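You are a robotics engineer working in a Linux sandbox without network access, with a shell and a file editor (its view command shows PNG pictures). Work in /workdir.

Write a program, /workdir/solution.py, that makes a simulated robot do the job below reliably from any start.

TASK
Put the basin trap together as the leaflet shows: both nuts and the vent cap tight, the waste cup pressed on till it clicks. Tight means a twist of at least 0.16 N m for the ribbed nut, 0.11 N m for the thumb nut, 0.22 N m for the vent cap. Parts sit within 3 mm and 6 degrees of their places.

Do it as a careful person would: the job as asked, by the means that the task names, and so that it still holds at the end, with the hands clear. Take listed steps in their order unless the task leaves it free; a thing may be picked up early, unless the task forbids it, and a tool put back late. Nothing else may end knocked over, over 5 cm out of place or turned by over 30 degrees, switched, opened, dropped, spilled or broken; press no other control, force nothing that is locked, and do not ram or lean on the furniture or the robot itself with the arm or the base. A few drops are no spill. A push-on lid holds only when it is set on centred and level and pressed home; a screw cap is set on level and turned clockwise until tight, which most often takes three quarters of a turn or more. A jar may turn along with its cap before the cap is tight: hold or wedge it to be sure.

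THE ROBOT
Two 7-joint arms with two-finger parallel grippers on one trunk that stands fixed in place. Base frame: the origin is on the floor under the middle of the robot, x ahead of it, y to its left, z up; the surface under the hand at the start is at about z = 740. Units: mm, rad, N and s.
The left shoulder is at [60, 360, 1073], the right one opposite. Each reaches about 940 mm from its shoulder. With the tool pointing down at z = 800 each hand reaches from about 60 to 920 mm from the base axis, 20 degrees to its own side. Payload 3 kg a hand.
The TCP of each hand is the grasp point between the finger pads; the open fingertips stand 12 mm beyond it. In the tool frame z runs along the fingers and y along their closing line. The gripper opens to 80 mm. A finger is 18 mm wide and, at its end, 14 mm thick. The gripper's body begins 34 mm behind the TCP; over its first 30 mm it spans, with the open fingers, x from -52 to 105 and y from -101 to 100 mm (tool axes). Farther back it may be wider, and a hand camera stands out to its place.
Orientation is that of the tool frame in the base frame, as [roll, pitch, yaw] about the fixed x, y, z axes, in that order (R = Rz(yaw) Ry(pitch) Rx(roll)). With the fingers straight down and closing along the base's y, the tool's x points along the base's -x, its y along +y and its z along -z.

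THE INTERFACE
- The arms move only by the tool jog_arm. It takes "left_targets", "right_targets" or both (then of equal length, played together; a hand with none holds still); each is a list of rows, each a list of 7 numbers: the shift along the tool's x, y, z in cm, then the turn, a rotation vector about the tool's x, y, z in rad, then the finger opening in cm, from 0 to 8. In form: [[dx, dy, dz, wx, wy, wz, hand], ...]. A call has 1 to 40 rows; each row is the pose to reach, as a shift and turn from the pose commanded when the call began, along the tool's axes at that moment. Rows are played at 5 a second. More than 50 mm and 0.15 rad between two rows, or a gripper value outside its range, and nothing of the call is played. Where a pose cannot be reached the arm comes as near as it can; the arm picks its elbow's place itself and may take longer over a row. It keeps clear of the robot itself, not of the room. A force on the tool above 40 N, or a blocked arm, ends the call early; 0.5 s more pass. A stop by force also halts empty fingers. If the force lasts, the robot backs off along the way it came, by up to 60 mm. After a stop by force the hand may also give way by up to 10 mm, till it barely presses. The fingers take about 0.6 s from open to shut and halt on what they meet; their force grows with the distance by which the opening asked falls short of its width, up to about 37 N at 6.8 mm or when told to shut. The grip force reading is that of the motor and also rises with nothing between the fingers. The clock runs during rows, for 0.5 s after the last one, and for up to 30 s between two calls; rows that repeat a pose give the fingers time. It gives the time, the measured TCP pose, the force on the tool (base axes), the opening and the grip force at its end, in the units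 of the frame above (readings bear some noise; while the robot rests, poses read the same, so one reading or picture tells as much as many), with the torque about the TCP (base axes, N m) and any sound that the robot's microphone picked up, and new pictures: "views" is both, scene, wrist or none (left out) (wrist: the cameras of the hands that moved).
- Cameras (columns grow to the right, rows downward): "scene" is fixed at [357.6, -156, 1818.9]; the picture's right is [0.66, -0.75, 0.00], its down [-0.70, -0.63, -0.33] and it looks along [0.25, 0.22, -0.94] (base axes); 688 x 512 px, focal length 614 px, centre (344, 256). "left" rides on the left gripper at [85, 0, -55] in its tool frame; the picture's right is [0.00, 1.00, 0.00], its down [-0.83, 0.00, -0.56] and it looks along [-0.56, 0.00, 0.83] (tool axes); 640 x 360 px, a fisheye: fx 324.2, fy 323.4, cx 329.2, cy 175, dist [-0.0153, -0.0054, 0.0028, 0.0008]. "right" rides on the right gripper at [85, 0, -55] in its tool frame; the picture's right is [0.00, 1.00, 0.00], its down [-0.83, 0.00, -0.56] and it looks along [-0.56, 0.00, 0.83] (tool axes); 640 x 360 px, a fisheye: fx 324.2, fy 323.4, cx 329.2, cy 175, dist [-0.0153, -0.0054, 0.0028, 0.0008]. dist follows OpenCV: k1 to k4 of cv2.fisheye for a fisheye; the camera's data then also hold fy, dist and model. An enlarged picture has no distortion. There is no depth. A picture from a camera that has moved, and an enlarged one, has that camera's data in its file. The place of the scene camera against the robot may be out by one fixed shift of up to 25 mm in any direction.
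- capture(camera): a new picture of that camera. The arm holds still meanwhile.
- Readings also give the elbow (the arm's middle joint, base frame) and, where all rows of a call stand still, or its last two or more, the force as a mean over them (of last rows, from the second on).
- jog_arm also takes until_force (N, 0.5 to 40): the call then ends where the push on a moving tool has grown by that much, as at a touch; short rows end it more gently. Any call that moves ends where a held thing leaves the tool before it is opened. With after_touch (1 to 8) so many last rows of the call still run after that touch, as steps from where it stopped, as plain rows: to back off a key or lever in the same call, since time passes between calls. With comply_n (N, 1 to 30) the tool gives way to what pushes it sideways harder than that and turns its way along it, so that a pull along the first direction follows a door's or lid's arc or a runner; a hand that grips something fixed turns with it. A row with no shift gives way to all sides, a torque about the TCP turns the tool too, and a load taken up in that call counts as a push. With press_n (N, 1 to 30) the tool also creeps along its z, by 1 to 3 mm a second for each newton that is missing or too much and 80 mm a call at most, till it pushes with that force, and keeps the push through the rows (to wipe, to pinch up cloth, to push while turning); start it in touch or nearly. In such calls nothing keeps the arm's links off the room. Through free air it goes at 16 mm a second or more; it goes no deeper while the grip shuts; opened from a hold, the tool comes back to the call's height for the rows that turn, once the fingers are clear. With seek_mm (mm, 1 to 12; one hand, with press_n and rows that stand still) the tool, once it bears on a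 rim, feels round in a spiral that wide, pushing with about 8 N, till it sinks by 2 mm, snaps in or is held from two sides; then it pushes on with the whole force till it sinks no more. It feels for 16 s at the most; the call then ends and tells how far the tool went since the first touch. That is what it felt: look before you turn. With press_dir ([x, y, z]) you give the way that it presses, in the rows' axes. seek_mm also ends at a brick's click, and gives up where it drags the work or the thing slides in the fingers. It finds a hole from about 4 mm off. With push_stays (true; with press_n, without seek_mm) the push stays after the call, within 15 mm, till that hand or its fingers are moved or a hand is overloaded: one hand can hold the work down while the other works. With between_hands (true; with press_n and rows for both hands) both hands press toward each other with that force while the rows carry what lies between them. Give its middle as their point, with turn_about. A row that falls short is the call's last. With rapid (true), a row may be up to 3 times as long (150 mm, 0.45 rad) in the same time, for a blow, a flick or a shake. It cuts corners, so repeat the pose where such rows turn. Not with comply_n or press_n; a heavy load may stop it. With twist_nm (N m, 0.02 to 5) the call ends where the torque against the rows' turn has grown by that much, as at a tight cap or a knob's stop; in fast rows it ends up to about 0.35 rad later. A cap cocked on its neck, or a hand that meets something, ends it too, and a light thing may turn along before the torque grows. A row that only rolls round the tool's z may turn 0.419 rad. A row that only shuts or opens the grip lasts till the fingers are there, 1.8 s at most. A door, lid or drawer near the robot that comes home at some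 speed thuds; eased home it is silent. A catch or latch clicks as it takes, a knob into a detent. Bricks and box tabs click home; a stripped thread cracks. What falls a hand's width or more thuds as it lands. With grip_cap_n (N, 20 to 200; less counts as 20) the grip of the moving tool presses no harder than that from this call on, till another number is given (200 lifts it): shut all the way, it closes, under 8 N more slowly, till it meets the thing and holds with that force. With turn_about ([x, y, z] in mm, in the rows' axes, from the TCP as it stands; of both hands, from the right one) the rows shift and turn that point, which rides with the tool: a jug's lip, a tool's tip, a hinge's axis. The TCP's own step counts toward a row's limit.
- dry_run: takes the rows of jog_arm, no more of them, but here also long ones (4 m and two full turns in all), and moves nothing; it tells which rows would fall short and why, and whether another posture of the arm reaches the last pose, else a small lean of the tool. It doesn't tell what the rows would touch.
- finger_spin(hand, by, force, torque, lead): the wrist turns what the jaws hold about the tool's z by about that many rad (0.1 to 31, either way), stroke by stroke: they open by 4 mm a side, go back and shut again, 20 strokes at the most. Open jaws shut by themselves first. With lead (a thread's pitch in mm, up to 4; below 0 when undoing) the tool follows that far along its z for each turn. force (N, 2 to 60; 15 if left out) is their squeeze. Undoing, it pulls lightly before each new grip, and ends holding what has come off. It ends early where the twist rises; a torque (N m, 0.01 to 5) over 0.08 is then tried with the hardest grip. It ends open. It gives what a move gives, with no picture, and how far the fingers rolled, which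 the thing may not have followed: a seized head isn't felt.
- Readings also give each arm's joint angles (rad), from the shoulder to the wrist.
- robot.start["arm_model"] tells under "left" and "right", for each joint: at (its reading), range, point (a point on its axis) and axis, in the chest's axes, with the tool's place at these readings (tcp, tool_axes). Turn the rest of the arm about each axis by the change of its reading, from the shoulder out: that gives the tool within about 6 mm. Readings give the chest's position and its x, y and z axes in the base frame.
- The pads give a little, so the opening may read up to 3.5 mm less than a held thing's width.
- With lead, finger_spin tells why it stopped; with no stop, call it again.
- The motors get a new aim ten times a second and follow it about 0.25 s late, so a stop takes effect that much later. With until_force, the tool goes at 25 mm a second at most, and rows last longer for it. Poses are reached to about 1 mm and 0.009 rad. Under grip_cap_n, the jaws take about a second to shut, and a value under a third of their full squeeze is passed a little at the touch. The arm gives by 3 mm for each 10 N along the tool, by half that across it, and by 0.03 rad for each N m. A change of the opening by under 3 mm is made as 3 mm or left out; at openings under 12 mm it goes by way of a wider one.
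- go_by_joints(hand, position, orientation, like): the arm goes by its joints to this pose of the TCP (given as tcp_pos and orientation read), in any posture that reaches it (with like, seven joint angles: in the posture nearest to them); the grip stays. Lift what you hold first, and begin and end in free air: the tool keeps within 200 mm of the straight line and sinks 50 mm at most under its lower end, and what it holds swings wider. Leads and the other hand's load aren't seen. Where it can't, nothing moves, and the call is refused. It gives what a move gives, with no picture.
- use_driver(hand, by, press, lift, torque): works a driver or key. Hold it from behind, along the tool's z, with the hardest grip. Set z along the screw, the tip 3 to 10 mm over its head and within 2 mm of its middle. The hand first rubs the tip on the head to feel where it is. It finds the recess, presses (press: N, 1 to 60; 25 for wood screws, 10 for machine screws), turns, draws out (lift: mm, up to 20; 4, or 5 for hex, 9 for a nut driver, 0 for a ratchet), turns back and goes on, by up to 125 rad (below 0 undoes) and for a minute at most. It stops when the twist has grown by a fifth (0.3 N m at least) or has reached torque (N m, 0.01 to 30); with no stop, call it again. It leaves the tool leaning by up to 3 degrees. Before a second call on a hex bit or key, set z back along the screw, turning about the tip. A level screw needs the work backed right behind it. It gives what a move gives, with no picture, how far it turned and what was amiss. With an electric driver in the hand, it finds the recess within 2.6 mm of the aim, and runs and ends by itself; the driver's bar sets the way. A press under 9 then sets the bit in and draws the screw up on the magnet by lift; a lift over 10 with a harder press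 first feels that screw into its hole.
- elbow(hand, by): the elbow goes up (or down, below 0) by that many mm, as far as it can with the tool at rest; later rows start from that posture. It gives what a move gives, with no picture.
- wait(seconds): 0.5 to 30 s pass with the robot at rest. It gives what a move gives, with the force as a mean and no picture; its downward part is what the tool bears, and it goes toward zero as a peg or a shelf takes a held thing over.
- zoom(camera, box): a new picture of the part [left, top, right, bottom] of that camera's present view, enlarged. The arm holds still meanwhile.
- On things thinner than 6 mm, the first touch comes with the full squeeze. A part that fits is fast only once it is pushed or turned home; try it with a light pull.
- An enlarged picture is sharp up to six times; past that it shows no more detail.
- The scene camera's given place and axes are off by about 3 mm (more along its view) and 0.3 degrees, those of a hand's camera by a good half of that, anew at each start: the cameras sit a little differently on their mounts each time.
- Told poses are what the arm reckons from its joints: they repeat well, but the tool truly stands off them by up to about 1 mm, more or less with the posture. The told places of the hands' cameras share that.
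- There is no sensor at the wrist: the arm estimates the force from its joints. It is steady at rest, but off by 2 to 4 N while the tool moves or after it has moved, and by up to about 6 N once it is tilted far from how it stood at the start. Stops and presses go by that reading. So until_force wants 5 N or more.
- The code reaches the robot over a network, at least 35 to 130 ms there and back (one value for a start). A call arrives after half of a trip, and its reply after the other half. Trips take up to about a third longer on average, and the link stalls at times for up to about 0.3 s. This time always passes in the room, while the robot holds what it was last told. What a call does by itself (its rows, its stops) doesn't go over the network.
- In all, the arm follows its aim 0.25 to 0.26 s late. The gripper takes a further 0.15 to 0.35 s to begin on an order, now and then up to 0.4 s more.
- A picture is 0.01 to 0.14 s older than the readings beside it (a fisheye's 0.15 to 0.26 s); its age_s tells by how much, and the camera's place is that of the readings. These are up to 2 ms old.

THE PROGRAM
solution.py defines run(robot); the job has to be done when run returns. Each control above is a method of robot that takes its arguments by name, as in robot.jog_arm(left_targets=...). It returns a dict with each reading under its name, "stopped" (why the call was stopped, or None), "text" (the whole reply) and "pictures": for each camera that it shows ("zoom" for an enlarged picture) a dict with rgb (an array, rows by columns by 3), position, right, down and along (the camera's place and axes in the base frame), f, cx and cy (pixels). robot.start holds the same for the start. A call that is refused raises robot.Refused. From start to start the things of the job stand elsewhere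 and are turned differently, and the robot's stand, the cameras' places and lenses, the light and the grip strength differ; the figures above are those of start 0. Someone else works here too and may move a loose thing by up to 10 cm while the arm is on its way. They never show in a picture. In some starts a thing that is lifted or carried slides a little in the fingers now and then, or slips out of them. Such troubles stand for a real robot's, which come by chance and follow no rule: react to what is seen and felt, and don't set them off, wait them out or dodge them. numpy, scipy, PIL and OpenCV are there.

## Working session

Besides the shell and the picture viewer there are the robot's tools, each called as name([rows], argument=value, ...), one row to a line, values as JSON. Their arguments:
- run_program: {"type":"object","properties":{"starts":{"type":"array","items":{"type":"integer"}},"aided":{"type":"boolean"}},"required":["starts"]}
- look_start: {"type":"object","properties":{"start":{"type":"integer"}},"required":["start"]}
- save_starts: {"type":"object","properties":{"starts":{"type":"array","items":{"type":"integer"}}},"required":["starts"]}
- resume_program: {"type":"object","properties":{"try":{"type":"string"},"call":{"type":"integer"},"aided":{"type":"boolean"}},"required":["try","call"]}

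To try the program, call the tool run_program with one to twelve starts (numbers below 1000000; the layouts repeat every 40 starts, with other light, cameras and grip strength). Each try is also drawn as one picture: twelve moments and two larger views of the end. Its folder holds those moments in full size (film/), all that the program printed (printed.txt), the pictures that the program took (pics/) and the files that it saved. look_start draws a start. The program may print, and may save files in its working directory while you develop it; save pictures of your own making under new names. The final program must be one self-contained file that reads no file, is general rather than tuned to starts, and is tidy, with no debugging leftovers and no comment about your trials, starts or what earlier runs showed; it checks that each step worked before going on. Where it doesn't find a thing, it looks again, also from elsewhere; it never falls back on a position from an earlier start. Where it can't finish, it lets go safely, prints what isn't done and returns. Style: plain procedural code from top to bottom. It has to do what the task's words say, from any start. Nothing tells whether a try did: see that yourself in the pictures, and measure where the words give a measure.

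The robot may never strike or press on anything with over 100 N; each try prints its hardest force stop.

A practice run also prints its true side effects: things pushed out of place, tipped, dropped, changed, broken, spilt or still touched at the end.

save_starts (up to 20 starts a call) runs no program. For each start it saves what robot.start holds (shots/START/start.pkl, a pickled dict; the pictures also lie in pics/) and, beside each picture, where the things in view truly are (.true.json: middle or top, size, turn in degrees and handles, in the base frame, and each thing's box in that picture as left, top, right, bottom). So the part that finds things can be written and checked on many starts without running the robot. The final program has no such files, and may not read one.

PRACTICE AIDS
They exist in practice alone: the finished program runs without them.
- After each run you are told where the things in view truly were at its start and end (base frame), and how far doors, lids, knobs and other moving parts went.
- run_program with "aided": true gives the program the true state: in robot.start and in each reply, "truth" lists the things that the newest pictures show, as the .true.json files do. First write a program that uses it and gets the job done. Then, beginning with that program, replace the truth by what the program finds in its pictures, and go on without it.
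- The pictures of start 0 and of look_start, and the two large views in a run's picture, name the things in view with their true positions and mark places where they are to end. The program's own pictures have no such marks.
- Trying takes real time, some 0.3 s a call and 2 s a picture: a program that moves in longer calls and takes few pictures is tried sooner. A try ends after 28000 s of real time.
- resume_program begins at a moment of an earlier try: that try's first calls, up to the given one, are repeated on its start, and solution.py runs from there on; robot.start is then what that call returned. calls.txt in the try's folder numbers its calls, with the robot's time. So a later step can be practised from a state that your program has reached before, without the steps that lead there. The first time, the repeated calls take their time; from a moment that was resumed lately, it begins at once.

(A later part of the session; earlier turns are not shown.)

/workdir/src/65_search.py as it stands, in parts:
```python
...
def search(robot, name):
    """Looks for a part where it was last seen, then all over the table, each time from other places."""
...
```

```bash
cd /workdir; cat src/10_shapes.py; ls runs/061_start100 | head -30; ls runs/061_start100/pics | tail -20
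```

```text
"""Puts the basin trap together as the leaflet shows. Units: mm, rad, N."""
from collections import namedtuple

import cv2
import numpy as np
from scipy.optimize import least_squares, linear_sum_assignment
from scipy.spatial.transform import Rotation

UP = np.array([0.0, 0.0, 1.0])
TABLE = 740.0
CHANCE = np.random.default_rng(0)


# ---------------------------------------------------------------- the parts

def ring_profile(inner, outer, height, inner_bevel, outer_bevel):
    a, b = inner_bevel, outer_bevel
    return [(inner + a, 0), (outer - b, 0), (outer, b), (outer, height - b), (outer - b, height),
            (inner + a, height), (inner, height - a), (inner, a)]


# Every part is round. Its half section is a list of (radius, height over its foot).
# The two necks of the trap body count their heights from their rims.
PROFILE = {
    'pipe': [(13.35, 0), (15, 0), (15.95, 1), (15.95, 56.1), (16, 56.1), (16, 62), (15.95, 62), (15.95, 84),
             (15, 85), (13.35, 85)],
    'washer': ring_profile(16.5, 20.65, 8, 1.0, 0.8),
    'nut': [(22.7, 0), (25.9, 0), (25.9, 23.8), (24.7, 25), (16.75, 25), (16.75, 22.5), (21.4, 22.5), (21.4, 1.3)],
    'ring': ring_profile(18.55, 23.4, 5, 1.3, 1.3),
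    'seat': [(0, 0), (10.8, 0), (12, 1.2), (12, 14.3), (15.95, 14.3), (15.95, 22), (14.95, 23), (9.65, 23), (8.45, 21.8),
             (8.45, 3), (0, 3)],
    'float': [(0, 0), (7.1, 0), (8, 0.9), (8, 15), (7.1, 15.9), (6, 15.9), (6, 31.8), (5.15, 32.7), (0, 32.7)],
    'cap': [(19.65, 0), (22.75, 0), (22.75, 39.5), (21.5, 40.8), (0, 40.8), (0, 38), (18.4, 38), (18.4, 1.25)],
    'cup': [(16.5, 0), (20.4, 0), (20.4, 35.8), (28.3, 35.8), (28.3, 39.2), (20.4, 39.2), (20.4, 43.3), (19.4, 44.3),
            (17.35, 44.3), (17.35, 26), (4.5, 26), (4.5, 42.7), (3, 42.7), (3, 66.5), (2, 67.5), (0, 67.5), (0, 22),
            (16.5, 22)],
    'gasket': ring_profile(20.9, 28.3, 6, 1.0, 0.4),
    'strainer': [(3.6, 0), (28.3, 0), (28.3, 2), (27.3, 3), (8, 3), (8, 11), (3.6, 11)],
    'thumb': [(4.35, 0), (11.85, 0), (12.35, 0.6), (12.35, 11), (11.35, 12), (3.7, 12), (3.35, 11.65), (3.35, 1)],
    'cover': [(15, 0), (16.4, 0), (17.15, 0.8), (17.15, 11.6), (26.9, 11.6), (26.9, 16.25), (18, 18.8), (9, 20.4), (0, 21),
              (0, 11.6), (13.5, 11.6), (13.5, 1.5)],
    'inlet': [(16.4, -40), (20.85, -40), (20.85, -1), (19.85, 0), (17.9, 0), (16.4, -1.5)],
    'vent': [(12.5, -45), (20.85, -45), (20.85, -22), (23.35, -22), (23.35, -18), (17.95, -18), (17.95, -1.2),
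             (16.75, 0), (13.7, 0), (12.5, -1.2)],
}
RADIUS = {name: max(r for r, z in section) for name, section in PROFILE.items()}
BORE = {name: min(r for r, z in section) for name, section in PROFILE.items()}
HEIGHT = {name: max(z for r, z in section) for name, section in PROFILE.items()}
RINGS = ('washer', 'ring', 'gasket')
TITLE = {'pipe': 'inlet pipe', 'washer': 'blue washer', 'nut': 'ribbed nut', 'ring': 'red ring', 'seat': 'valve seat',
         'float': 'valve float', 'cap': 'vent cap', 'cup': 'waste cup', 'gasket': 'black gasket', 'strainer': 'strainer',
         'thumb': 'thumb nut', 'cover': 'drain cover', 'inlet': 'inlet neck', 'vent': 'vent neck'}

# The leaflet's steps in their order. Each gives the part's neck and what it is aimed at, then three heights of its
# foot over the neck's rim: where it is clear of everything, where the hand brings it, and where it ends.
Step = namedtuple('Step', 'neck guide clear set_on home')
STEPS = {
    'pipe': Step('inlet', 'inlet', 0, -30.5, -30.5),
    'washer': Step('inlet', 'pipe', 54.5, 52.5, 0),
    'nut': Step('inlet', 'pipe', 54.5, -4.5, -13.5),
    'ring': Step('vent', 'vent', 0, -1.2, -18),
    'seat': Step('vent', 'vent', 0, -14.3, -14.3),
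    'float': Step('vent', 'seat', 8.7, -11.5, -11),
    'cap': Step('vent', 'seat', 22.5, -2.4, -12),
    'cup': Step('inlet', 'pipe', 54.5, 36.4, 35.1),
    'gasket': Step('inlet', 'cup', 102.6, 78, 74.3),
    'strainer': Step('inlet', 'cup', 102.6, 80.4, 80.4),
    'thumb': Step('inlet', 'cup', 102.6, 96.7, 91.8),
    'cover': Step('inlet', 'thumb', 104, 92, 92),
}
# The height of the fingertips over a part's foot and the opening that the jaws then read. Rings are held by their wall.
GRIP = {'pipe': (62, 31.2), 'washer': (1.6, 5), 'nut': (17, 50.7), 'ring': (1.4, 5.5), 'seat': (15.5, 31.2),
        'float': (22, 10.6), 'cap': (22, 45.5), 'cup': (28, 55.6), 'gasket': (1.4, 7.8), 'strainer': (4, 14.8),
        'thumb': (2.2, 23.6), 'cover': (5, 52.4)}
# A part that has fallen over is gripped where it is widest, so far over its foot.
WAIST = {'pipe': 60, 'nut': 15, 'seat': 18, 'float': 14, 'cap': 22, 'cup': 37.5, 'strainer': 3, 'thumb': 9, 'cover': 13.5}
# The twist to which the threads are turned (N m), well over what counts as tight, and their pitch.
THREADS = {'nut': (0.3, 3), 'cap': (0.36, 3), 'thumb': (0.2, 1)}
# A ring is tipped by so much as it goes on, so that its far side hooks over first.
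HOOK = {'washer': 0.11, 'ring': 0.11, 'gasket': 0.0}
# The jaws open so far to let go of a ring.
RELEASE = {'washer': 18, 'ring': 17, 'gasket': 13}
FINGERTIP = 12.3
PALM = 34.0


def steps_before(name):
    return list(STEPS)[:list(STEPS).index(name)]


# ---------------------------------------------------------------- geometry

def unit(v):
    return v / np.maximum(np.linalg.norm(v, axis=-1, keepdims=True), 1e-9)


def turn(vector):
    return Rotation.from_rotvec(vector).as_matrix()


def angle_between(a, b):
    return float(np.arccos(np.clip(a @ b, -1, 1)))


def swing(a, b):
    """The shortest turn that takes the direction a to b."""
    normal = np.cross(a, b)
    if np.linalg.norm(normal) < 1e-6:
        normal = np.cross(a, [0.6, 0.8, 0.0])
    return turn(unit(normal) * angle_between(a, b))


def circle(radius, height, count):
    a = (np.arange(count) + 0.5) * 2 * np.pi / count
    return np.c_[radius * np.cos(a), radius * np.sin(a), np.full(count, float(height))]


def hull_points(name, foot, axis, above=-99):
    """Points on the rims of a part that stands with its foot and axis as given."""
    local = np.vstack([circle(r, max(z, above), 20) for r, z in PROFILE[name]])
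    return foot + local @ swing(UP, axis).T


def skin(name):
    """Circles on a part's surface, about a millimetre apart."""
    section = np.array(PROFILE[name], float)
    return np.array([circle(*(a + (b - a) * s), 20) for a, b in zip(section, np.roll(section, -1, 0))
                     for s in np.arange(0, 1, 1 / np.ceil(np.linalg.norm(b - a)))])


SKIN = {name: skin(name) for name in PROFILE}


def resting_tilts(name):
    """For each degree of tilt, the tilt (rad) at which a part comes to rest when it is let go so on the table."""
    rims, tilts = SKIN[name][:, 0], np.radians(np.arange(181))
    radii = np.hypot(rims[:, 0], rims[:, 1])
    moments = cv2.moments(np.float32(PROFILE[name]))
    middle = moments['m11'] / moments['m10']
    height = (np.outer(np.sin(tilts), radii) + np.outer(np.cos(tilts), middle - rims[:, 2])).max(1)
    lower = np.array([max(k - 3, 0) + height[max(k - 3, 0):k + 4].argmin() for k in range(181)])
    for _ in range(7):
        lower = lower[lower]
    return tilts[lower]


RESTS = {name: resting_tilts(name) for name in STEPS}


def tilt_of(axis):
    return angle_between(axis, UP)


def upright(name, axis):
    """Tells whether a part stands straight enough to be gripped in the usual way."""
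    return tilt_of(axis) < (0.15 if name in RINGS else 0.45)


def on_its_side(axis):
    return np.hypot(*axis[:2]) > 0.15


def level(axis):
    return abs(axis[2]) > np.cos(0.04)


def leaning(tilt, towards):
    """The axis of a part that is tilted so far in this direction."""
    return np.array([np.sin(tilt) * np.cos(towards), np.sin(tilt) * np.sin(towards), np.cos(tilt)])


def middle_of(name, foot, axis):
    return foot + axis * HEIGHT[name] / 2


def project(picture, points):
    """The pixels at which a picture shows points of the base frame."""
    d = (points - picture['position']) @ np.array([picture['right'], picture['down'], picture['along']]).T
    x, y, z = d[..., 0], d[..., 1], d[..., 2]
    if picture.get('model') == 'fisheye':
        r = np.maximum(np.hypot(x, y), 1e-6)
        t = np.arctan2(r, z)
        scale = t * np.polyval([*picture['dist'][::-1], 1], t * t) / r
    else:
        scale = 1 / np.maximum(z, 1e-3)
    return np.stack([picture['cx'] - 0.5 + picture['f'] * x * scale,
                     picture['cy'] - 0.5 + picture.get('fy', picture['f']) * y * scale], -1)


def paint_hull(mask, picture, points):
    if ((points - picture['position']) @ picture['along']).min() > 1 or picture.get('model') == 'fisheye':
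        pixels = np.clip(project(picture, points), -5000, 5000).round().astype(np.int32)
        cv2.fillConvexPoly(mask, cv2.convexHull(pixels), 1)


calls.pkl
calls.txt
film
film.png
fit_001_inlet.jpg
fit_001_inlet.pkl
fit_002_inlet.jpg
fit_002_inlet.pkl
fit_003_inlet.jpg
fit_003_inlet.pkl
fit_004_vent.jpg
fit_004_vent.pkl
fit_005_vent.jpg
fit_005_vent.pkl
fit_006_vent.jpg
fit_006_vent.pkl
fit_007_inlet.jpg
fit_007_inlet.pkl
fit_008_vent.jpg
fit_008_vent.pkl
fit_009_inlet.jpg
fit_009_inlet.pkl
fit_010_pipe.jpg
fit_010_pipe.pkl
fit_011_pipe.jpg
fit_011_pipe.pkl
fit_012_inlet.jpg
fit_012_inlet.pkl
fit_013_pipe.jpg
fit_013_pipe.pkl
140_zoom.json
140_zoom.png
163_zoom.json
163_zoom.png
166_zoom.json
166_zoom.png
169_zoom.json
169_zoom.png
178_zoom.json
178_zoom.png
200_zoom.json
200_zoom.png
204_zoom.json
204_zoom.png
206_zoom.json
206_zoom.png
213_zoom.json
213_zoom.png
235_zoom.json
235_zoom.png
```

```bash
cd /workdir; cat src/20_fit.py
```

```text
# ---------------------------------------------------------------- measuring a part by its edges

# A measured pose, the share of the part's outline that lies on edges of the picture, and how much more of all its
# edges is borne out than not.
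Fit = namedtuple('Fit', 'foot axis share support')


def in_sight(points, eye, stack):
    """Which points are seen from eye past a stack of parts, each given by its name and the height of its foot."""
    section = np.zeros((3200, 320), np.uint8)
    for name, height in stack:
        cv2.fillPoly(section, [np.round((np.array(PROFILE[name]) + [0, height + 160]) * 10).astype(np.int32)], 1)
    section = cv2.erode(section, np.ones((3, 3), np.uint8))
    rays = points[:, None] + unit(eye - points)[:, None] * np.geomspace(0.3, 90, 160)[:, None]
    rows = np.clip((rays[..., 2] + 160.05) * 10, 0, 3199).astype(int)
    columns = np.clip((np.hypot(rays[..., 0], rays[..., 1]) + 0.05) * 10, 0, 319).astype(int)
    return ~section[rows, columns].any(1)


def visible_edges(name, eye, above, stack):
    """Points, tangents and weights of the edges seen from eye, in the part's frame. Outlines weigh 1, creases less."""
    section = np.array(PROFILE[name], float)
    points, tangents, weights = [], [], []
    for i, (r, z) in enumerate(section):
        r_next, z_next = section[(i + 1) % len(section)]
        sides = unit(np.array([section[i] - section[i - 1], [r_next - r, z_next - z]]))
        if r > 1 and sides[0] @ sides[1] < 0.95:
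            radial = circle(1, 0, int(24 + 2.5 * r))
            rim = radial * r + UP * z
            facing = [((radial * dz - UP * dr) * (eye - rim)).sum(1) > 0 for dr, dz in sides]
            convex = sides[0, 0] * sides[1, 1] > sides[0, 1] * sides[1, 0]
            keep = facing[0] | facing[1] if convex else facing[0] & facing[1]
            points.append(rim[keep])
            tangents.append(np.cross(UP, radial)[keep])
            weights.append(np.where(facing[0] ^ facing[1], 1.0, 0.4 if convex else 0.15)[keep])
        if r > 1 and r_next == r and z_next - z > 4 and np.hypot(*eye[:2]) > r + 1:
            heights = np.arange(z + 1, z_next - 0.5, 1.5)
            for sign in (-1, 1):
                a = np.arctan2(eye[1], eye[0]) + sign * np.arccos(r / np.hypot(*eye[:2]))
                points.append([r * np.cos(a), r * np.sin(a), 0] + np.outer(heights, UP))
                tangents.append(np.tile(UP, (len(heights), 1)))
                weights.append(np.full(len(heights), 0.15 if name in ('nut', 'cap', 'thumb', 'inlet', 'vent') else 1.0))
    points, tangents, weights = np.vstack(points), np.vstack(tangents), np.concatenate(weights)
    keep = in_sight(points, eye, [(name, 0), *stack]) & (points[:, 2] >= above)
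    return points[keep], tangents[keep], weights[keep]


def edge_maps(rgb):
    """The smoothed picture; for twelve directions, how clearly each pixel lies on an edge across it (0 to 1); the grain."""
    smooth = cv2.GaussianBlur(np.sqrt(rgb.astype(np.float32)) * 16, (0, 0), 1.1)
    gx, gy = cv2.Sobel(smooth, -1, 1, 0) / 8, cv2.Sobel(smooth, -1, 0, 1) / 8
    xx, xy, yy = (cv2.GaussianBlur(m.sum(2), (0, 0), 0.8) for m in (gx * gx, gx * gy, gy * gy))
    grain = float(np.median(np.sqrt(xx + yy)))
    across = [np.sqrt(np.abs(xx * c * c + 2 * xy * c * s + yy * s * s))
              for c, s in ((float(np.cos(a)), float(np.sin(a))) for a in np.arange(12) * np.pi / 12)]
    clear = [np.maximum(across[k] - across[(k + 6) % 12] - 0.6 * grain, 0) for k in range(12)]
    return smooth, [m / (m + 1.0 + grain) for m in clear], grain


def spread_maps(maps, width):
    """The edge maps with their edges widened by so many pixels, and how many times smaller they are made."""
    shrink = max(1, int(width / 1.5))
    size = 2 * int(width * 0.6) + 1
    wide = [cv2.dilate(m, np.ones((size, size), np.uint8))[::shrink, ::shrink] for m in maps]
    return np.array([np.pad(cv2.GaussianBlur(m, (0, 0), 0.6 * width / shrink), 1) for m in wide]), shrink


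def fit_part(picture, name, foot, axis=UP, sideways=6.0, depth=4.0, tilt=0.0, above=-12, stack=()):
    """Lays a part's edges over those of an enlarged picture, searching so far round the given pose."""
    if 'edges' not in picture:
        picture['edges'] = edge_maps(picture['rgb'])
    smooth, maps, grain = picture['edges']
    hidden = np.pad(picture['hidden'][3:-3, 3:-3], 3, constant_values=1)
    limit = np.array(hidden.shape[::-1]) - 1
    frame = swing(UP, axis)
    top = foot + axis * HEIGHT[name]
    sight = swing(UP, unit(top - picture['position']))
    px_per_mm = picture['f'] / ((top - picture['position']) @ picture['along'])
    span = np.array([sideways, sideways, depth, tilt, tilt])
    lever = max(RADIUS[name], 0.5 * (HEIGHT[name] - max(above, 0)))
    per_mm = np.array([1, 1, np.linalg.norm(top - picture['position']) / lever, 1.5 / lever, 1.5 / lever])

    def poses(x):
        return top + x[:, :3] @ sight.T, frame @ turn(np.c_[x[:, 3:], np.zeros(len(x))])

    def pixels(x, points):
        tops, frames = poses(x)
        return project(picture, tops[:, None] + (points - UP * HEIGHT[name]) @ frames.transpose(0, 2, 1))

    def edges(x):
        tops, frames = poses(x[None])
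        eye = (picture['position'] - tops[0]) @ frames[0] + UP * HEIGHT[name]
        points, tangents, weights = visible_edges(name, eye, above, stack)
        at = pixels(x[None], points)[0]
        normals = unit(pixels(x[None], points + 0.1 * tangents)[0] - at)[:, ::-1] * [1, -1]
        u, v = np.clip(at.round(), 0, limit).astype(int).T
        keep = hidden[v, u] == 0
        return points[keep], normals[keep], weights[keep]

    def scores(x, seen, spread):
        (points, normals, weights), (wide, shrink) = seen, spread
        bins = np.round(np.arctan2(normals[:, 1], normals[:, 0]) * 12 / np.pi).astype(int) % 12
        at = np.clip(pixels(x, points) / shrink + 1.5, 0, np.array(wide.shape[:0:-1]) - 1).astype(int)
        return wide[bins, at[..., 1], at[..., 0]] @ weights / max(weights.sum(), 1)

    def snap(x, seen, reach):
        points, normals, weights = seen
        at = pixels(x[None], points)[0]
        steps = np.arange(-reach - 1.5, reach + 1.6, 0.5)
        line = (at[:, None] + normals[:, None] * steps[:, None]).astype(np.float32)
        along = normals[:, None, ::-1].astype(np.float32) * np.float32([1, -1])
        colours = sum(cv2.remap(smooth, line + k * along, None, cv2.INTER_LINEAR) for k in (-4, -2, 0, 2, 4)) / 5
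        slope = np.linalg.norm(colours[:, 4:] - colours[:, :-4], axis=2) / 2
        before, here, after = slope[:, :-2], slope[:, 1:-1], slope[:, 2:]
        peaks = np.where((here >= before) & (here > after), here, 0)
        pick = np.arange(len(at)), (peaks * np.exp(-(steps[3:-3] / reach) ** 2)).argmax(1)
        shift = steps[3:-3][pick[1]] + 0.25 * (after - before)[pick] / np.maximum((2 * here - before - after)[pick], 1e-6)
        clear = np.clip(peaks[pick] / (0.5 + grain) - 0.7, 0, 1)
        return at + normals * np.where(clear > 0, shift, 0)[:, None], clear

    random = np.random.default_rng(0)
    cloud = random.uniform(-1, 1, (2500, 5)) * span * random.choice([0.3, 1, 1], (2500, 5))
    best = np.zeros(5)
    for blur in (1.6, 0.8, 0.4, 0.2, 0.1):
        if blur > 0.4 and (span / per_mm).max() < 3 * blur:
            continue
        spread = spread_maps(maps, max(blur * px_per_mm, 1.0))
        for _ in range(3):
            seen = edges(best)
            if len(seen[0]) < 15:
                return Fit(foot, axis, 0.0, -99.0)
            leaders = cloud[np.argsort(-scores(cloud, seen, spread))[:30]]
            best = leaders[0]
            noise = random.normal(0, 1, (600, 5)) * np.minimum(blur * per_mm, span / 2)
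            noise *= random.choice([0.3, 0.7, 1.5], (600, 1))
            cloud = np.clip(np.vstack([leaders, np.tile(leaders, (20, 1)) + noise]), -1.2 * span, 1.2 * span)
    seen = points, normals, weights = edges(best)
    if len(points) < 15:
        return Fit(foot, axis, 0.0, -99.0)
    for reach in (2.5, 2.0, 1.5):
        found, clear = snap(best, seen, reach)

        def misses(y):
            return np.r_[((pixels((y * span)[None], points)[0] - found) * normals).sum(1) * np.sqrt(weights) * clear, y]

        best = least_squares(misses, best / np.maximum(span, 1e-9), loss='soft_l1', f_scale=0.5).x * span
    tops, frames = poses(best[None])
    axis, clear = frames[0][:, 2], snap(best, seen, 2.0)[1]
    return Fit(tops[0] - axis * HEIGHT[name], axis, np.average(clear, weights=weights ** 3), weights @ (clear - 0.6))
```

```bash
cd /workdir; grep -h "in_place gasket \[" runs/0[4-6]*/log.txt | cut -c1-200 | awk '{for(i=1;i<=NF;i++){if($i=="share")s=$(i+1); if($i=="sup")u=$(i+1); if($i=="col")c=$(i+1)}; print s,u,c,$NF}' | sort -n | awk '{printf "%s | ", $0; if(NR%6==0) print ""}' | head -70
```

```text
0.39 -42 0.85 8 | 0.40 -48 0.61 20 | 0.47 -30 0.78 5 | 0.48 -21 0.67 20 | 0.49 -34 0.76 13 | 0.50 -31 0.44 24 | 
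0.51 -30 0.82 6 | 0.52 -18 0.87 6 | 0.53 -18 0.35 18 | 0.53 -22 0.37 22 | 0.55 -12 0.31 22 | 0.55 -17 0.36 19 | 
0.56 -28 0.71 14 | 0.57 -14 0.32 23 | 0.58 -16 0.39 15 | 0.58 -7 0.91 4 | 0.59 -14 0.78 4 | 0.59 -6 0.27 22 | 
0.60 -15 0.35 18 | 0.60 -20 0.28 22 | 0.62 -13 0.39 19 | 0.62 -17 0.25 23 | 0.62 -2 0.88 6 | 0.62 -8 0.32 23 | 
0.63 -13 0.38 18 | 0.64 -12 0.38 18 | 0.64 -13 0.25 22 | 0.64 -2 0.20 22 | 0.64 -6 0.23 23 | 0.64 -9 0.32 22 | 
0.64 6 0.89 8 | 0.65 -12 0.64 13 | 0.65 -14 0.71 14 | 0.65 -3 0.21 22 | 0.65 -7 0.37 15 | 0.66 -2 0.19 22 | 
0.71 -9 0.51 24 | 0.73 9 0.26 22 | 0.87 57 0.82 0 | 0.87 58 0.83 0 | 0.89 60 0.84 0 | 0.89 62 0.87 0 | 
0.89 63 0.86 0 | 0.89 63 0.86 0 | 0.90 63 0.84 0 | 0.91 64 0.84 0 | 0.91 64 0.84 0 | 0.91 65 0.79 0 | 
0.91 70 0.87 0 | 0.91 70 0.89 0 | 0.92 64 0.85 0 | 0.92 66 0.79 0 | 0.92 66 0.87 0 | 0.92 66 0.89 0 | 
0.92 67 0.81 0 | 0.92 67 0.81 0 | 0.92 67 0.85 0 | 0.92 67 0.85 0 | 0.92 67 0.87 0 | 0.92 67 0.87 0 | 
0.92 68 0.82 0 | 0.92 68 0.84 0 | 0.92 68 0.89 0 | 0.92 69 0.83 0 | 0.92 69 0.86 0 | 0.92 69 0.89 0 | 
0.92 69 0.89 0 | 0.92 69 0.89 0 | 0.92 69 0.90 0 | 0.92 72 0.87 0 | 0.92 72 0.89 0 | 0.92 73 0.86 0 | 
0.93 62 0.89 6 | 0.93 65 0.88 0 | 0.93 66 0.83 0 | 0.93 66 0.90 0 | 0.93 67 0.79 0 | 0.93 67 0.84 0 | 
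0.93 68 0.80 0 | 0.93 69 0.87 0 | 0.93 69 0.87 6 | 0.93 70 0.86 0 | 0.93 70 0.87 0 | 0.93 70 0.90 0 | 
0.93 70 0.90 0 | 0.93 71 0.85 0 | 0.93 71 0.85 0 | 0.93 72 0.85 0 | 0.93 72 0.90 0 | 0.94 65 0.86 5 | 
0.94 67 0.83 0 | 0.94 67 0.83 0 | 0.94 67 0.85 0 | 0.94 67 0.87 6 | 0.94 69 0.85 0 | 0.94 69 0.85 0 | 
0.94 69 0.87 0 | 0.94 70 0.87 0 | 0.94 71 0.82 0 | 0.94 71 0.85 0 | 0.94 71 0.87 0 | 0.94 72 0.83 0 | 
0.94 72 0.86 0 | 0.94 72 0.89 0 | 0.94 72 0.89 0 | 0.94 72 0.89 0 | 0.94 73 0.85 0 | 0.94 73 0.87 0 | 
0.94 73 0.88 0 | 0.94 74 0.87 0 | 0.94 75 0.87 0 | 0.94 76 0.87 0 | 0.95 70 0.85 0 | 0.95 71 0.78 0 | 
0.95 71 0.83 0 | 0.95 71 0.86 0 | 0.95 71 0.87 0 | 0.95 71 0.87 0 | 0.95 72 0.79 0 | 0.95 72 0.83 0 | 
0.95 72 0.85 0 | 0.95 72 0.86 0 | 0.95 72 0.86 0 | 0.95 72 0.87 0 | 0.95 72 0.88 0 | 0.95 73 0.83 0 | 
0.95 73 0.84 0 | 0.95 73 0.88 0 | 0.95 73 0.88 4 | 0.95 73 0.89 0 | 0.95 73 0.89 0 | 0.95 74 0.81 0 | 
0.95 74 0.85 0 | 0.95 74 0.86 0 | 0.95 74 0.89 0 | 0.95 75 0.84 0 | 0.95 75 0.86 0 | 0.95 75 0.88 0 | 
0.95 75 0.92 0 | 0.95 76 0.87 0 | 0.95 76 0.93 0 | 0.96 69 0.86 0 | 0.96 70 0.85 0 | 0.96 71 0.83 0 | 
0.96 72 0.84 0 | 0.96 72 0.84 0 | 0.96 73 0.86 0 | 0.96 73 0.87 0 | 0.96 74 0.85 0 | 0.96 74 0.86 0 | 
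0.96 74 0.87 0 | 0.96 74 0.88 0 | 0.96 75 0.82 0 | 0.96 75 0.86 0 | 0.96 75 0.86 0 | 0.96 76 0.85 0 | 
0.96 76 0.87 0 | 0.96 77 0.80 0 | 0.96 77 0.84 0 | 0.96 77 0.90 0 | 0.96 78 0.86 0 | 0.96 79 0.90 0 | 
0.97 72 0.83 0 | 0.97 74 0.84 0 | 0.97 74 0.87 0.87 | 0.97 76 0.83 0 | 0.97 76 0.88 0 | 0.97 76 0.88 4 | 
0.97 78 0.81 0 | 0.97 78 0.88 0 | 0.97 79 0.82 0 | 0.97 79 0.87 0 | 0.97 79 0.88 0 | 0.97 80 0.87 0 | 
0.98 75 0.87 0.87 | 0.98 77 0.83 0 | 0.98 78 0.83 0 | 0.98 79 0.87 0 | 0.98 80 0.79 0 | 0.98 80 0.85 0 | 
0.98 80 0.87 0 | 0.98 80 0.87 0 | 0.98 82 0.80 0 | 0.98 82 0.86 0 | 0.98 82 0.87 0 | 0.98 83 0.87 0 | 
```

```bash
cd /workdir; cat > dev/t_inplace.py <<'E'
import re,glob,collections
import numpy as np
R=collections.defaultdict(list)
for f in sorted(glob.glob('runs/0[3-6]*/log.txt')):
    L=open(f).read().split('\n'); cur=None
    for l in L:
        m=re.search(r'== in_place (\w+)',l)
        if m: cur=[m.group(1),[]]; continue
        if cur:
            m=re.search(r'FIT \d+ in_place (\w+) \[(.*?)\].*share ([\d.]+) sup (-?\d+) col ([\d.]+)(.*)',l)
            if m: cur[1].append((int(m.group(4)),float(m.group(3)),float(m.group(5)),m.group(2),m.group(6)))
            m=re.search(r'-> (\S+)',l)
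            if m and cur[1]:
                R[cur[0]].append(('True' in m.group(1),max(cur[1]),f)); cur=None
for n,v in R.items():
    t=sorted([x for x in v if x[0]],key=lambda x:x[1][0])
    print(n,len(t),'true; lowest:')
    for x in t[:6]: print('   ',x[1],x[2][5:-8])
    print('   median',t[len(t)//2][1][:3], 'false', len(v)-len(t))
E
python3 dev/t_inplace.py
```

```text
left 266 true; lowest:
    (3, 0.82, 0.93, '591.53  26.72 874.58', '  true [590.0, 25.0, 894.0] tilt 0') 039_start56
    (19, 0.74, 0.95, '789.96 115.4  850.76', '  true [790.0, 115.0, 864.0] tilt 0') 042_start138
    (23, 0.9, 0.94, '589.64  76.13 873.69', '  true [590.0, 75.0, 894.0] tilt 0') 038_start45
    (23, 0.75, 0.93, '639.45  64.37 850.85', '  true [640.0, 65.0, 864.0] tilt 0') 038_start46
    (23, 0.75, 0.93, '591.49 115.42 851.35', '  true [590.0, 115.0, 864.0] tilt 0') 039_start56
    (23, 0.75, 0.95, '790.75 116.36 850.9 ', '  true [790.0, 115.0, 864.0] tilt 0') 039_start98
   median (48, 0.93, 0.88) false 12
right 106 true; lowest:
    (25, 0.9, 0.96, '640.72 -73.97 874.36', '  true [641.0, -75.0, 891.0] tilt 0') 039_start52
    (25, 0.91, 0.97, '739.   -74.66 874.92', '  true [740.0, -75.0, 891.0] tilt 0') 042_start53
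    (27, 0.94, 0.97, '689.06 -74.68 874.51', '  true [690.0, -75.0, 891.0] tilt 0') 039_start44
    (27, 0.96, 0.97, '641.59 -75.04 874.79', '  true [641.0, -75.0, 891.0] tilt 0') 039_start54
    (27, 0.94, 0.95, ' 591.02 -124.9   874.49', '  true [591.0, -124.0, 891.0] tilt 0') 039_start83
    (28, 0.96, 0.94, '639.22 -26.6  874.58', '  true [640.0, -26.0, 891.0] tilt 0') 038_start46
   median (41, 0.86, 0.85) false 0
pipe 268 true; lowest:
    (25, 0.8, 0.98, '590.05 114.12 834.39', '  true [590.0, 115.0, 877.0] tilt 0') 044_start176
    (27, 0.81, 0.98, '590.24 113.88 834.27', '  true [590.0, 115.0, 877.0] tilt 0') 044_start176
    (29, 0.81, 0.98, '590.54 114.26 834.41', '  true [590.0, 116.0, 877.0] tilt 0') 044_start176
    (43, 0.85, 0.95, '640.29  15.48 834.35', '  true [640.0, 16.0, 877.0] tilt 0') 044_start174
    (44, 0.85, 0.95, '640.08  14.89 834.43', '  true [640.0, 15.0, 877.0] tilt 0') 044_start174
    (44, 0.86, 0.98, '640.72  63.38 834.22', '  true [640.0, 65.0, 877.0] tilt 0') 047_start286
   median (55, 0.95, 0.98) false 0
washer 235 true; lowest:
    (25, 0.73, 0.87, '588.85 -35.72 864.06', '  true [590.0, -34.0, 869.0] tilt 0') 044_start201
    (26, 0.74, 0.87, '640.98  17.28 863.5 ', '  true [641.0, 15.0, 869.0] tilt 0') 044_start172
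    (26, 0.72, 0.92, '689.07  14.95 863.94', '  true [690.0, 16.0, 869.0] tilt 0') 053_start404
    (27, 0.74, 0.94, '590.12 165.89 864.29', '  true [590.0, 165.0, 869.0] tilt 0') 046_start245
    (28, 0.75, 0.93, '639.12  15.72 863.86', '  true [641.0, 16.0, 869.0] tilt 0') 046_start214
    (28, 0.76, 0.94, '589.44 114.01 864.28', '  true [590.0, 114.0, 869.0] tilt 0') 046_start216
   median (40, 0.87, 0.92) false 44
nut 53 true; lowest:
    (13, 0.76, 0.97, '640.43  13.96 851.11', '  true [640.0, 15.0, 864.0] tilt 0') 050_start294
    (19, 0.72, 0.91, '739.38  15.1  850.86', '  true [740.0, 15.0, 864.0] tilt 0') 053_start413
    (21, 0.75, 0.96, '689.93  15.47 851.03', '  true [690.0, 15.0, 864.0] tilt 0') 050_start288
    (23, 0.76, 0.96, '689.29 113.81 850.69', '  true [690.0, 115.0, 864.0] tilt 0') 047_start280
    (23, 0.76, 0.97, '640.92  64.05 851.15', '  true [640.0, 65.0, 864.0] tilt 0') 047_start286
    (23, 0.76, 0.96, '639.09  13.87 850.93', '  true [640.0, 15.0, 864.0] tilt 0') 058_start574
   median (30, 0.82, 0.97) false 1
ring 51 true; lowest:
    (29, 0.74, 0.82, '540.02 -76.11 867.43', '  true [540.0, -75.0, 870.0] tilt 0') 058_start562
    (31, 0.79, 0.91, '590.18  74.41 867.86', '  true [590.0, 75.0, 870.0] tilt 0') 058_start565
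    (32, 0.78, 0.86, ' 540.73 -275.17  866.92', '  true [540.0, -275.0, 870.0] tilt 0') 047_start287
    (34, 0.8, 0.87, ' 489.7  -124.4   867.48', '  true [491.0, -125.0, 870.0] tilt 0') 047_start290
    (35, 0.81, 0.85, ' 490.69 -124.09  867.28', '  true [490.0, -125.0, 870.0] tilt 0') 058_start570
    (35, 0.8, 0.9, '589.84  25.31 867.44', '  true [591.0, 25.0, 870.0] tilt 0') 058_start571
   median (44, 0.9, 0.84) false 3
seat 50 true; lowest:
    (41, 0.85, 0.87, '688.86 -76.01 871.74', '  true [690.0, -74.0, 883.0] tilt 0') 043_start124
    (42, 0.85, 0.93, '688.91  25.59 872.61', '  true [690.0, 26.0, 883.0] tilt 0') 043_start135
    (42, 0.87, 0.95, '588.95  75.7  873.3 ', '  true [590.0, 75.0, 883.0] tilt 0') 058_start565
    (45, 0.88, 0.94, '589.96  24.87 872.79', '  true [590.0, 25.0, 883.0] tilt 0') 050_start296
    (45, 0.89, 0.9, '789.39  24.75 872.33', '  true [789.0, 25.0, 883.0] tilt 0') 050_start298
    (45, 0.88, 0.87, '690.73 -73.85 871.67', '  true [691.0, -75.0, 883.0] tilt 0') 053_start408
   median (50, 0.93, 0.9) false 0
float 49 true; lowest:
    (25, 0.92, 0.95, '639.8  -76.26 874.28', '  true [640.0, -76.0, 891.0] tilt 0') 058_start572
    (26, 0.92, 0.96, '688.93 -76.62 874.87', '  true [690.0, -75.0, 891.0] tilt 0') 043_start124
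    (26, 0.92, 0.94, '739.77 -76.16 874.89', '  true [740.0, -75.0, 891.0] tilt 0') 047_start293
    (27, 0.92, 0.96, ' 590.92 -124.15  874.55', '  true [590.0, -126.0, 891.0] tilt 0') 047_start281
    (27, 0.97, 0.95, '590.33 -72.29 875.14', '  true [590.0, -74.0, 891.0] tilt 0') 047_start297
    (27, 0.94, 0.95, '689.77  24.27 874.7 ', '  true [690.0, 24.0, 891.0] tilt 0') 050_start295
   median (29, 0.96, 0.96) false 0
cap 48 true; lowest:
    (21, 0.82, 0.94, '789.86  24.25 873.72', '  true [790.0, 25.0, 894.0] tilt 0') 050_start298
    (24, 0.89, 0.95, '689.11  24.25 873.19', '  true [690.0, 25.0, 893.0] tilt 0') 047_start280
    (24, 0.93, 0.93, '689.77  27.04 874.03', '  true [690.0, 25.0, 893.0] tilt 0') 050_start295
    (25, 0.91, 0.95, '590.39  24.41 873.55', '  true [590.0, 25.0, 893.0] tilt 0') 050_start296
    (25, 0.96, 0.95, '689.62  25.42 873.9 ', '  true [690.0, 25.0, 893.0] tilt 0') 058_start575
    (26, 0.95, 0.95, '640.75 -25.25 873.45', '  true [640.0, -25.0, 894.0] tilt 0') 047_start286
   median (32, 0.99, 0.88) false 0
cup 63 true; lowest:
    (87, 0.88, 0.9, '640.45  64.29 900.44', '  true [640.0, 65.0, 934.0] tilt 0') 047_start286
    (89, 0.88, 0.89, '590.07 113.07 900.48', '  true [590.0, 115.0, 934.0] tilt 0') 050_start291
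    (90, 0.88, 0.9, '591.24 -35.6  900.62', '  true [590.0, -35.0, 934.0] tilt 0') 050_start323
    (90, 0.88, 0.92, '639.84 -86.08 900.53', '  true [640.0, -86.0, 934.0] tilt 0') 060_start61
    (91, 0.88, 0.88, '639.98  13.75 900.76', '  true [640.0, 14.0, 934.0] tilt 0') 043_start134
    (91, 0.89, 0.91, '690.26 113.43 899.88', '  true [691.0, 115.0, 934.0] tilt 0') 047_start280
   median (95, 0.9, 0.89) false 0
gasket 61 true; lowest:
    (-14, 0.65, 0.71, '739.86  13.79 936.65', '  true [736.0, 25.0, 945.0] tilt 14') 061_start100
    (58, 0.87, 0.83, '541.26  14.22 939.93', '  true [541.0, 15.0, 943.0] tilt 0') 058_start562
    (64, 0.91, 0.84, '641.03  64.35 939.64', '  true [641.0, 65.0, 943.0] tilt 0') 043_start126
    (64, 0.91, 0.84, '691.48  15.72 939.89', '  true [691.0, 15.0, 943.0] tilt 0') 052_start288
    (66, 0.93, 0.9, '739.33  15.14 939.7 ', '  true [739.0, 16.0, 943.0] tilt 0') 050_start333
    (66, 0.92, 0.79, '690.55 115.69 939.82', '  true [691.0, 116.0, 943.0] tilt 0') 058_start575
   median (72, 0.95, 0.86) false 21
strainer 45 true; lowest:
    (57, 0.88, 0.87, '591.24 -35.54 945.88', '  true [591.0, -35.0, 952.0] tilt 0') 050_start323
    (58, 0.9, 0.87, '691.04 116.16 945.68', '  true [691.0, 115.0, 952.0] tilt 0') 050_start295
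    (58, 0.88, 0.78, '589.24 164.38 946.28', '  true [590.0, 164.0, 952.0] tilt 0') 058_start565
    (59, 0.88, 0.81, '489.4  -34.11 945.51', '  true [489.0, -35.0, 952.0] tilt 0') 058_start570
    (62, 0.9, 0.85, '641.59 166.49 945.48', '  true [640.0, 166.0, 952.0] tilt 0') 050_start299
    (63, 0.92, 0.85, '591.48 114.47 945.76', '  true [591.0, 116.0, 952.0] tilt 0') 050_start296
   median (67, 0.93, 0.9) false 0
thumb 43 true; lowest:
    (32, 0.85, 0.89, '690.3  116.01 957.18', '  true [690.0, 115.0, 963.0] tilt 0') 050_start295
    (35, 0.86, 0.88, '689.75 116.15 957.21', '  true [691.0, 116.0, 963.0] tilt 0') 058_start575
    (37, 0.87, 0.92, '688.42 114.97 956.82', '  true [689.0, 115.0, 963.0] tilt 0') 047_start280
    (37, 0.88, 0.93, '640.83  65.18 957.05', '  true [640.0, 65.0, 963.0] tilt 0') 047_start286
    (38, 0.91, 0.9, '640.42  15.2  957.22', '  true [641.0, 15.0, 963.0] tilt 0') 043_start134
    (38, 0.91, 0.88, '688.24  15.97 957.56', '  true [689.0, 15.0, 963.0] tilt 0') 058_start568
   median (40, 0.91, 0.89) false 0
cover 43 true; lowest:
    (40, 0.96, 0.79, '589.31 116.02 958.27', '  true [590.0, 116.0, 969.0] tilt 0') 058_start571
    (41, 0.96, 0.89, '637.92 165.14 957.88', '  true [638.0, 165.0, 969.0] tilt 0') 043_start139
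    (41, 0.96, 0.88, '641.91  64.43 957.87', '  true [641.0, 66.0, 969.0] tilt 0') 047_start286
    (41, 0.97, 0.86, '790.04 113.85 958.29', '  true [790.0, 115.0, 969.0] tilt 0') 050_start298
    (41, 0.97, 0.89, '640.83 166.63 958.02', '  true [639.0, 166.0, 969.0] tilt 0') 050_start299
    (41, 0.97, 0.82, '589.8  165.59 958.67', '  true [590.0, 166.0, 969.0] tilt 0') 058_start565
   median (44, 0.99, 0.88) false 0
```

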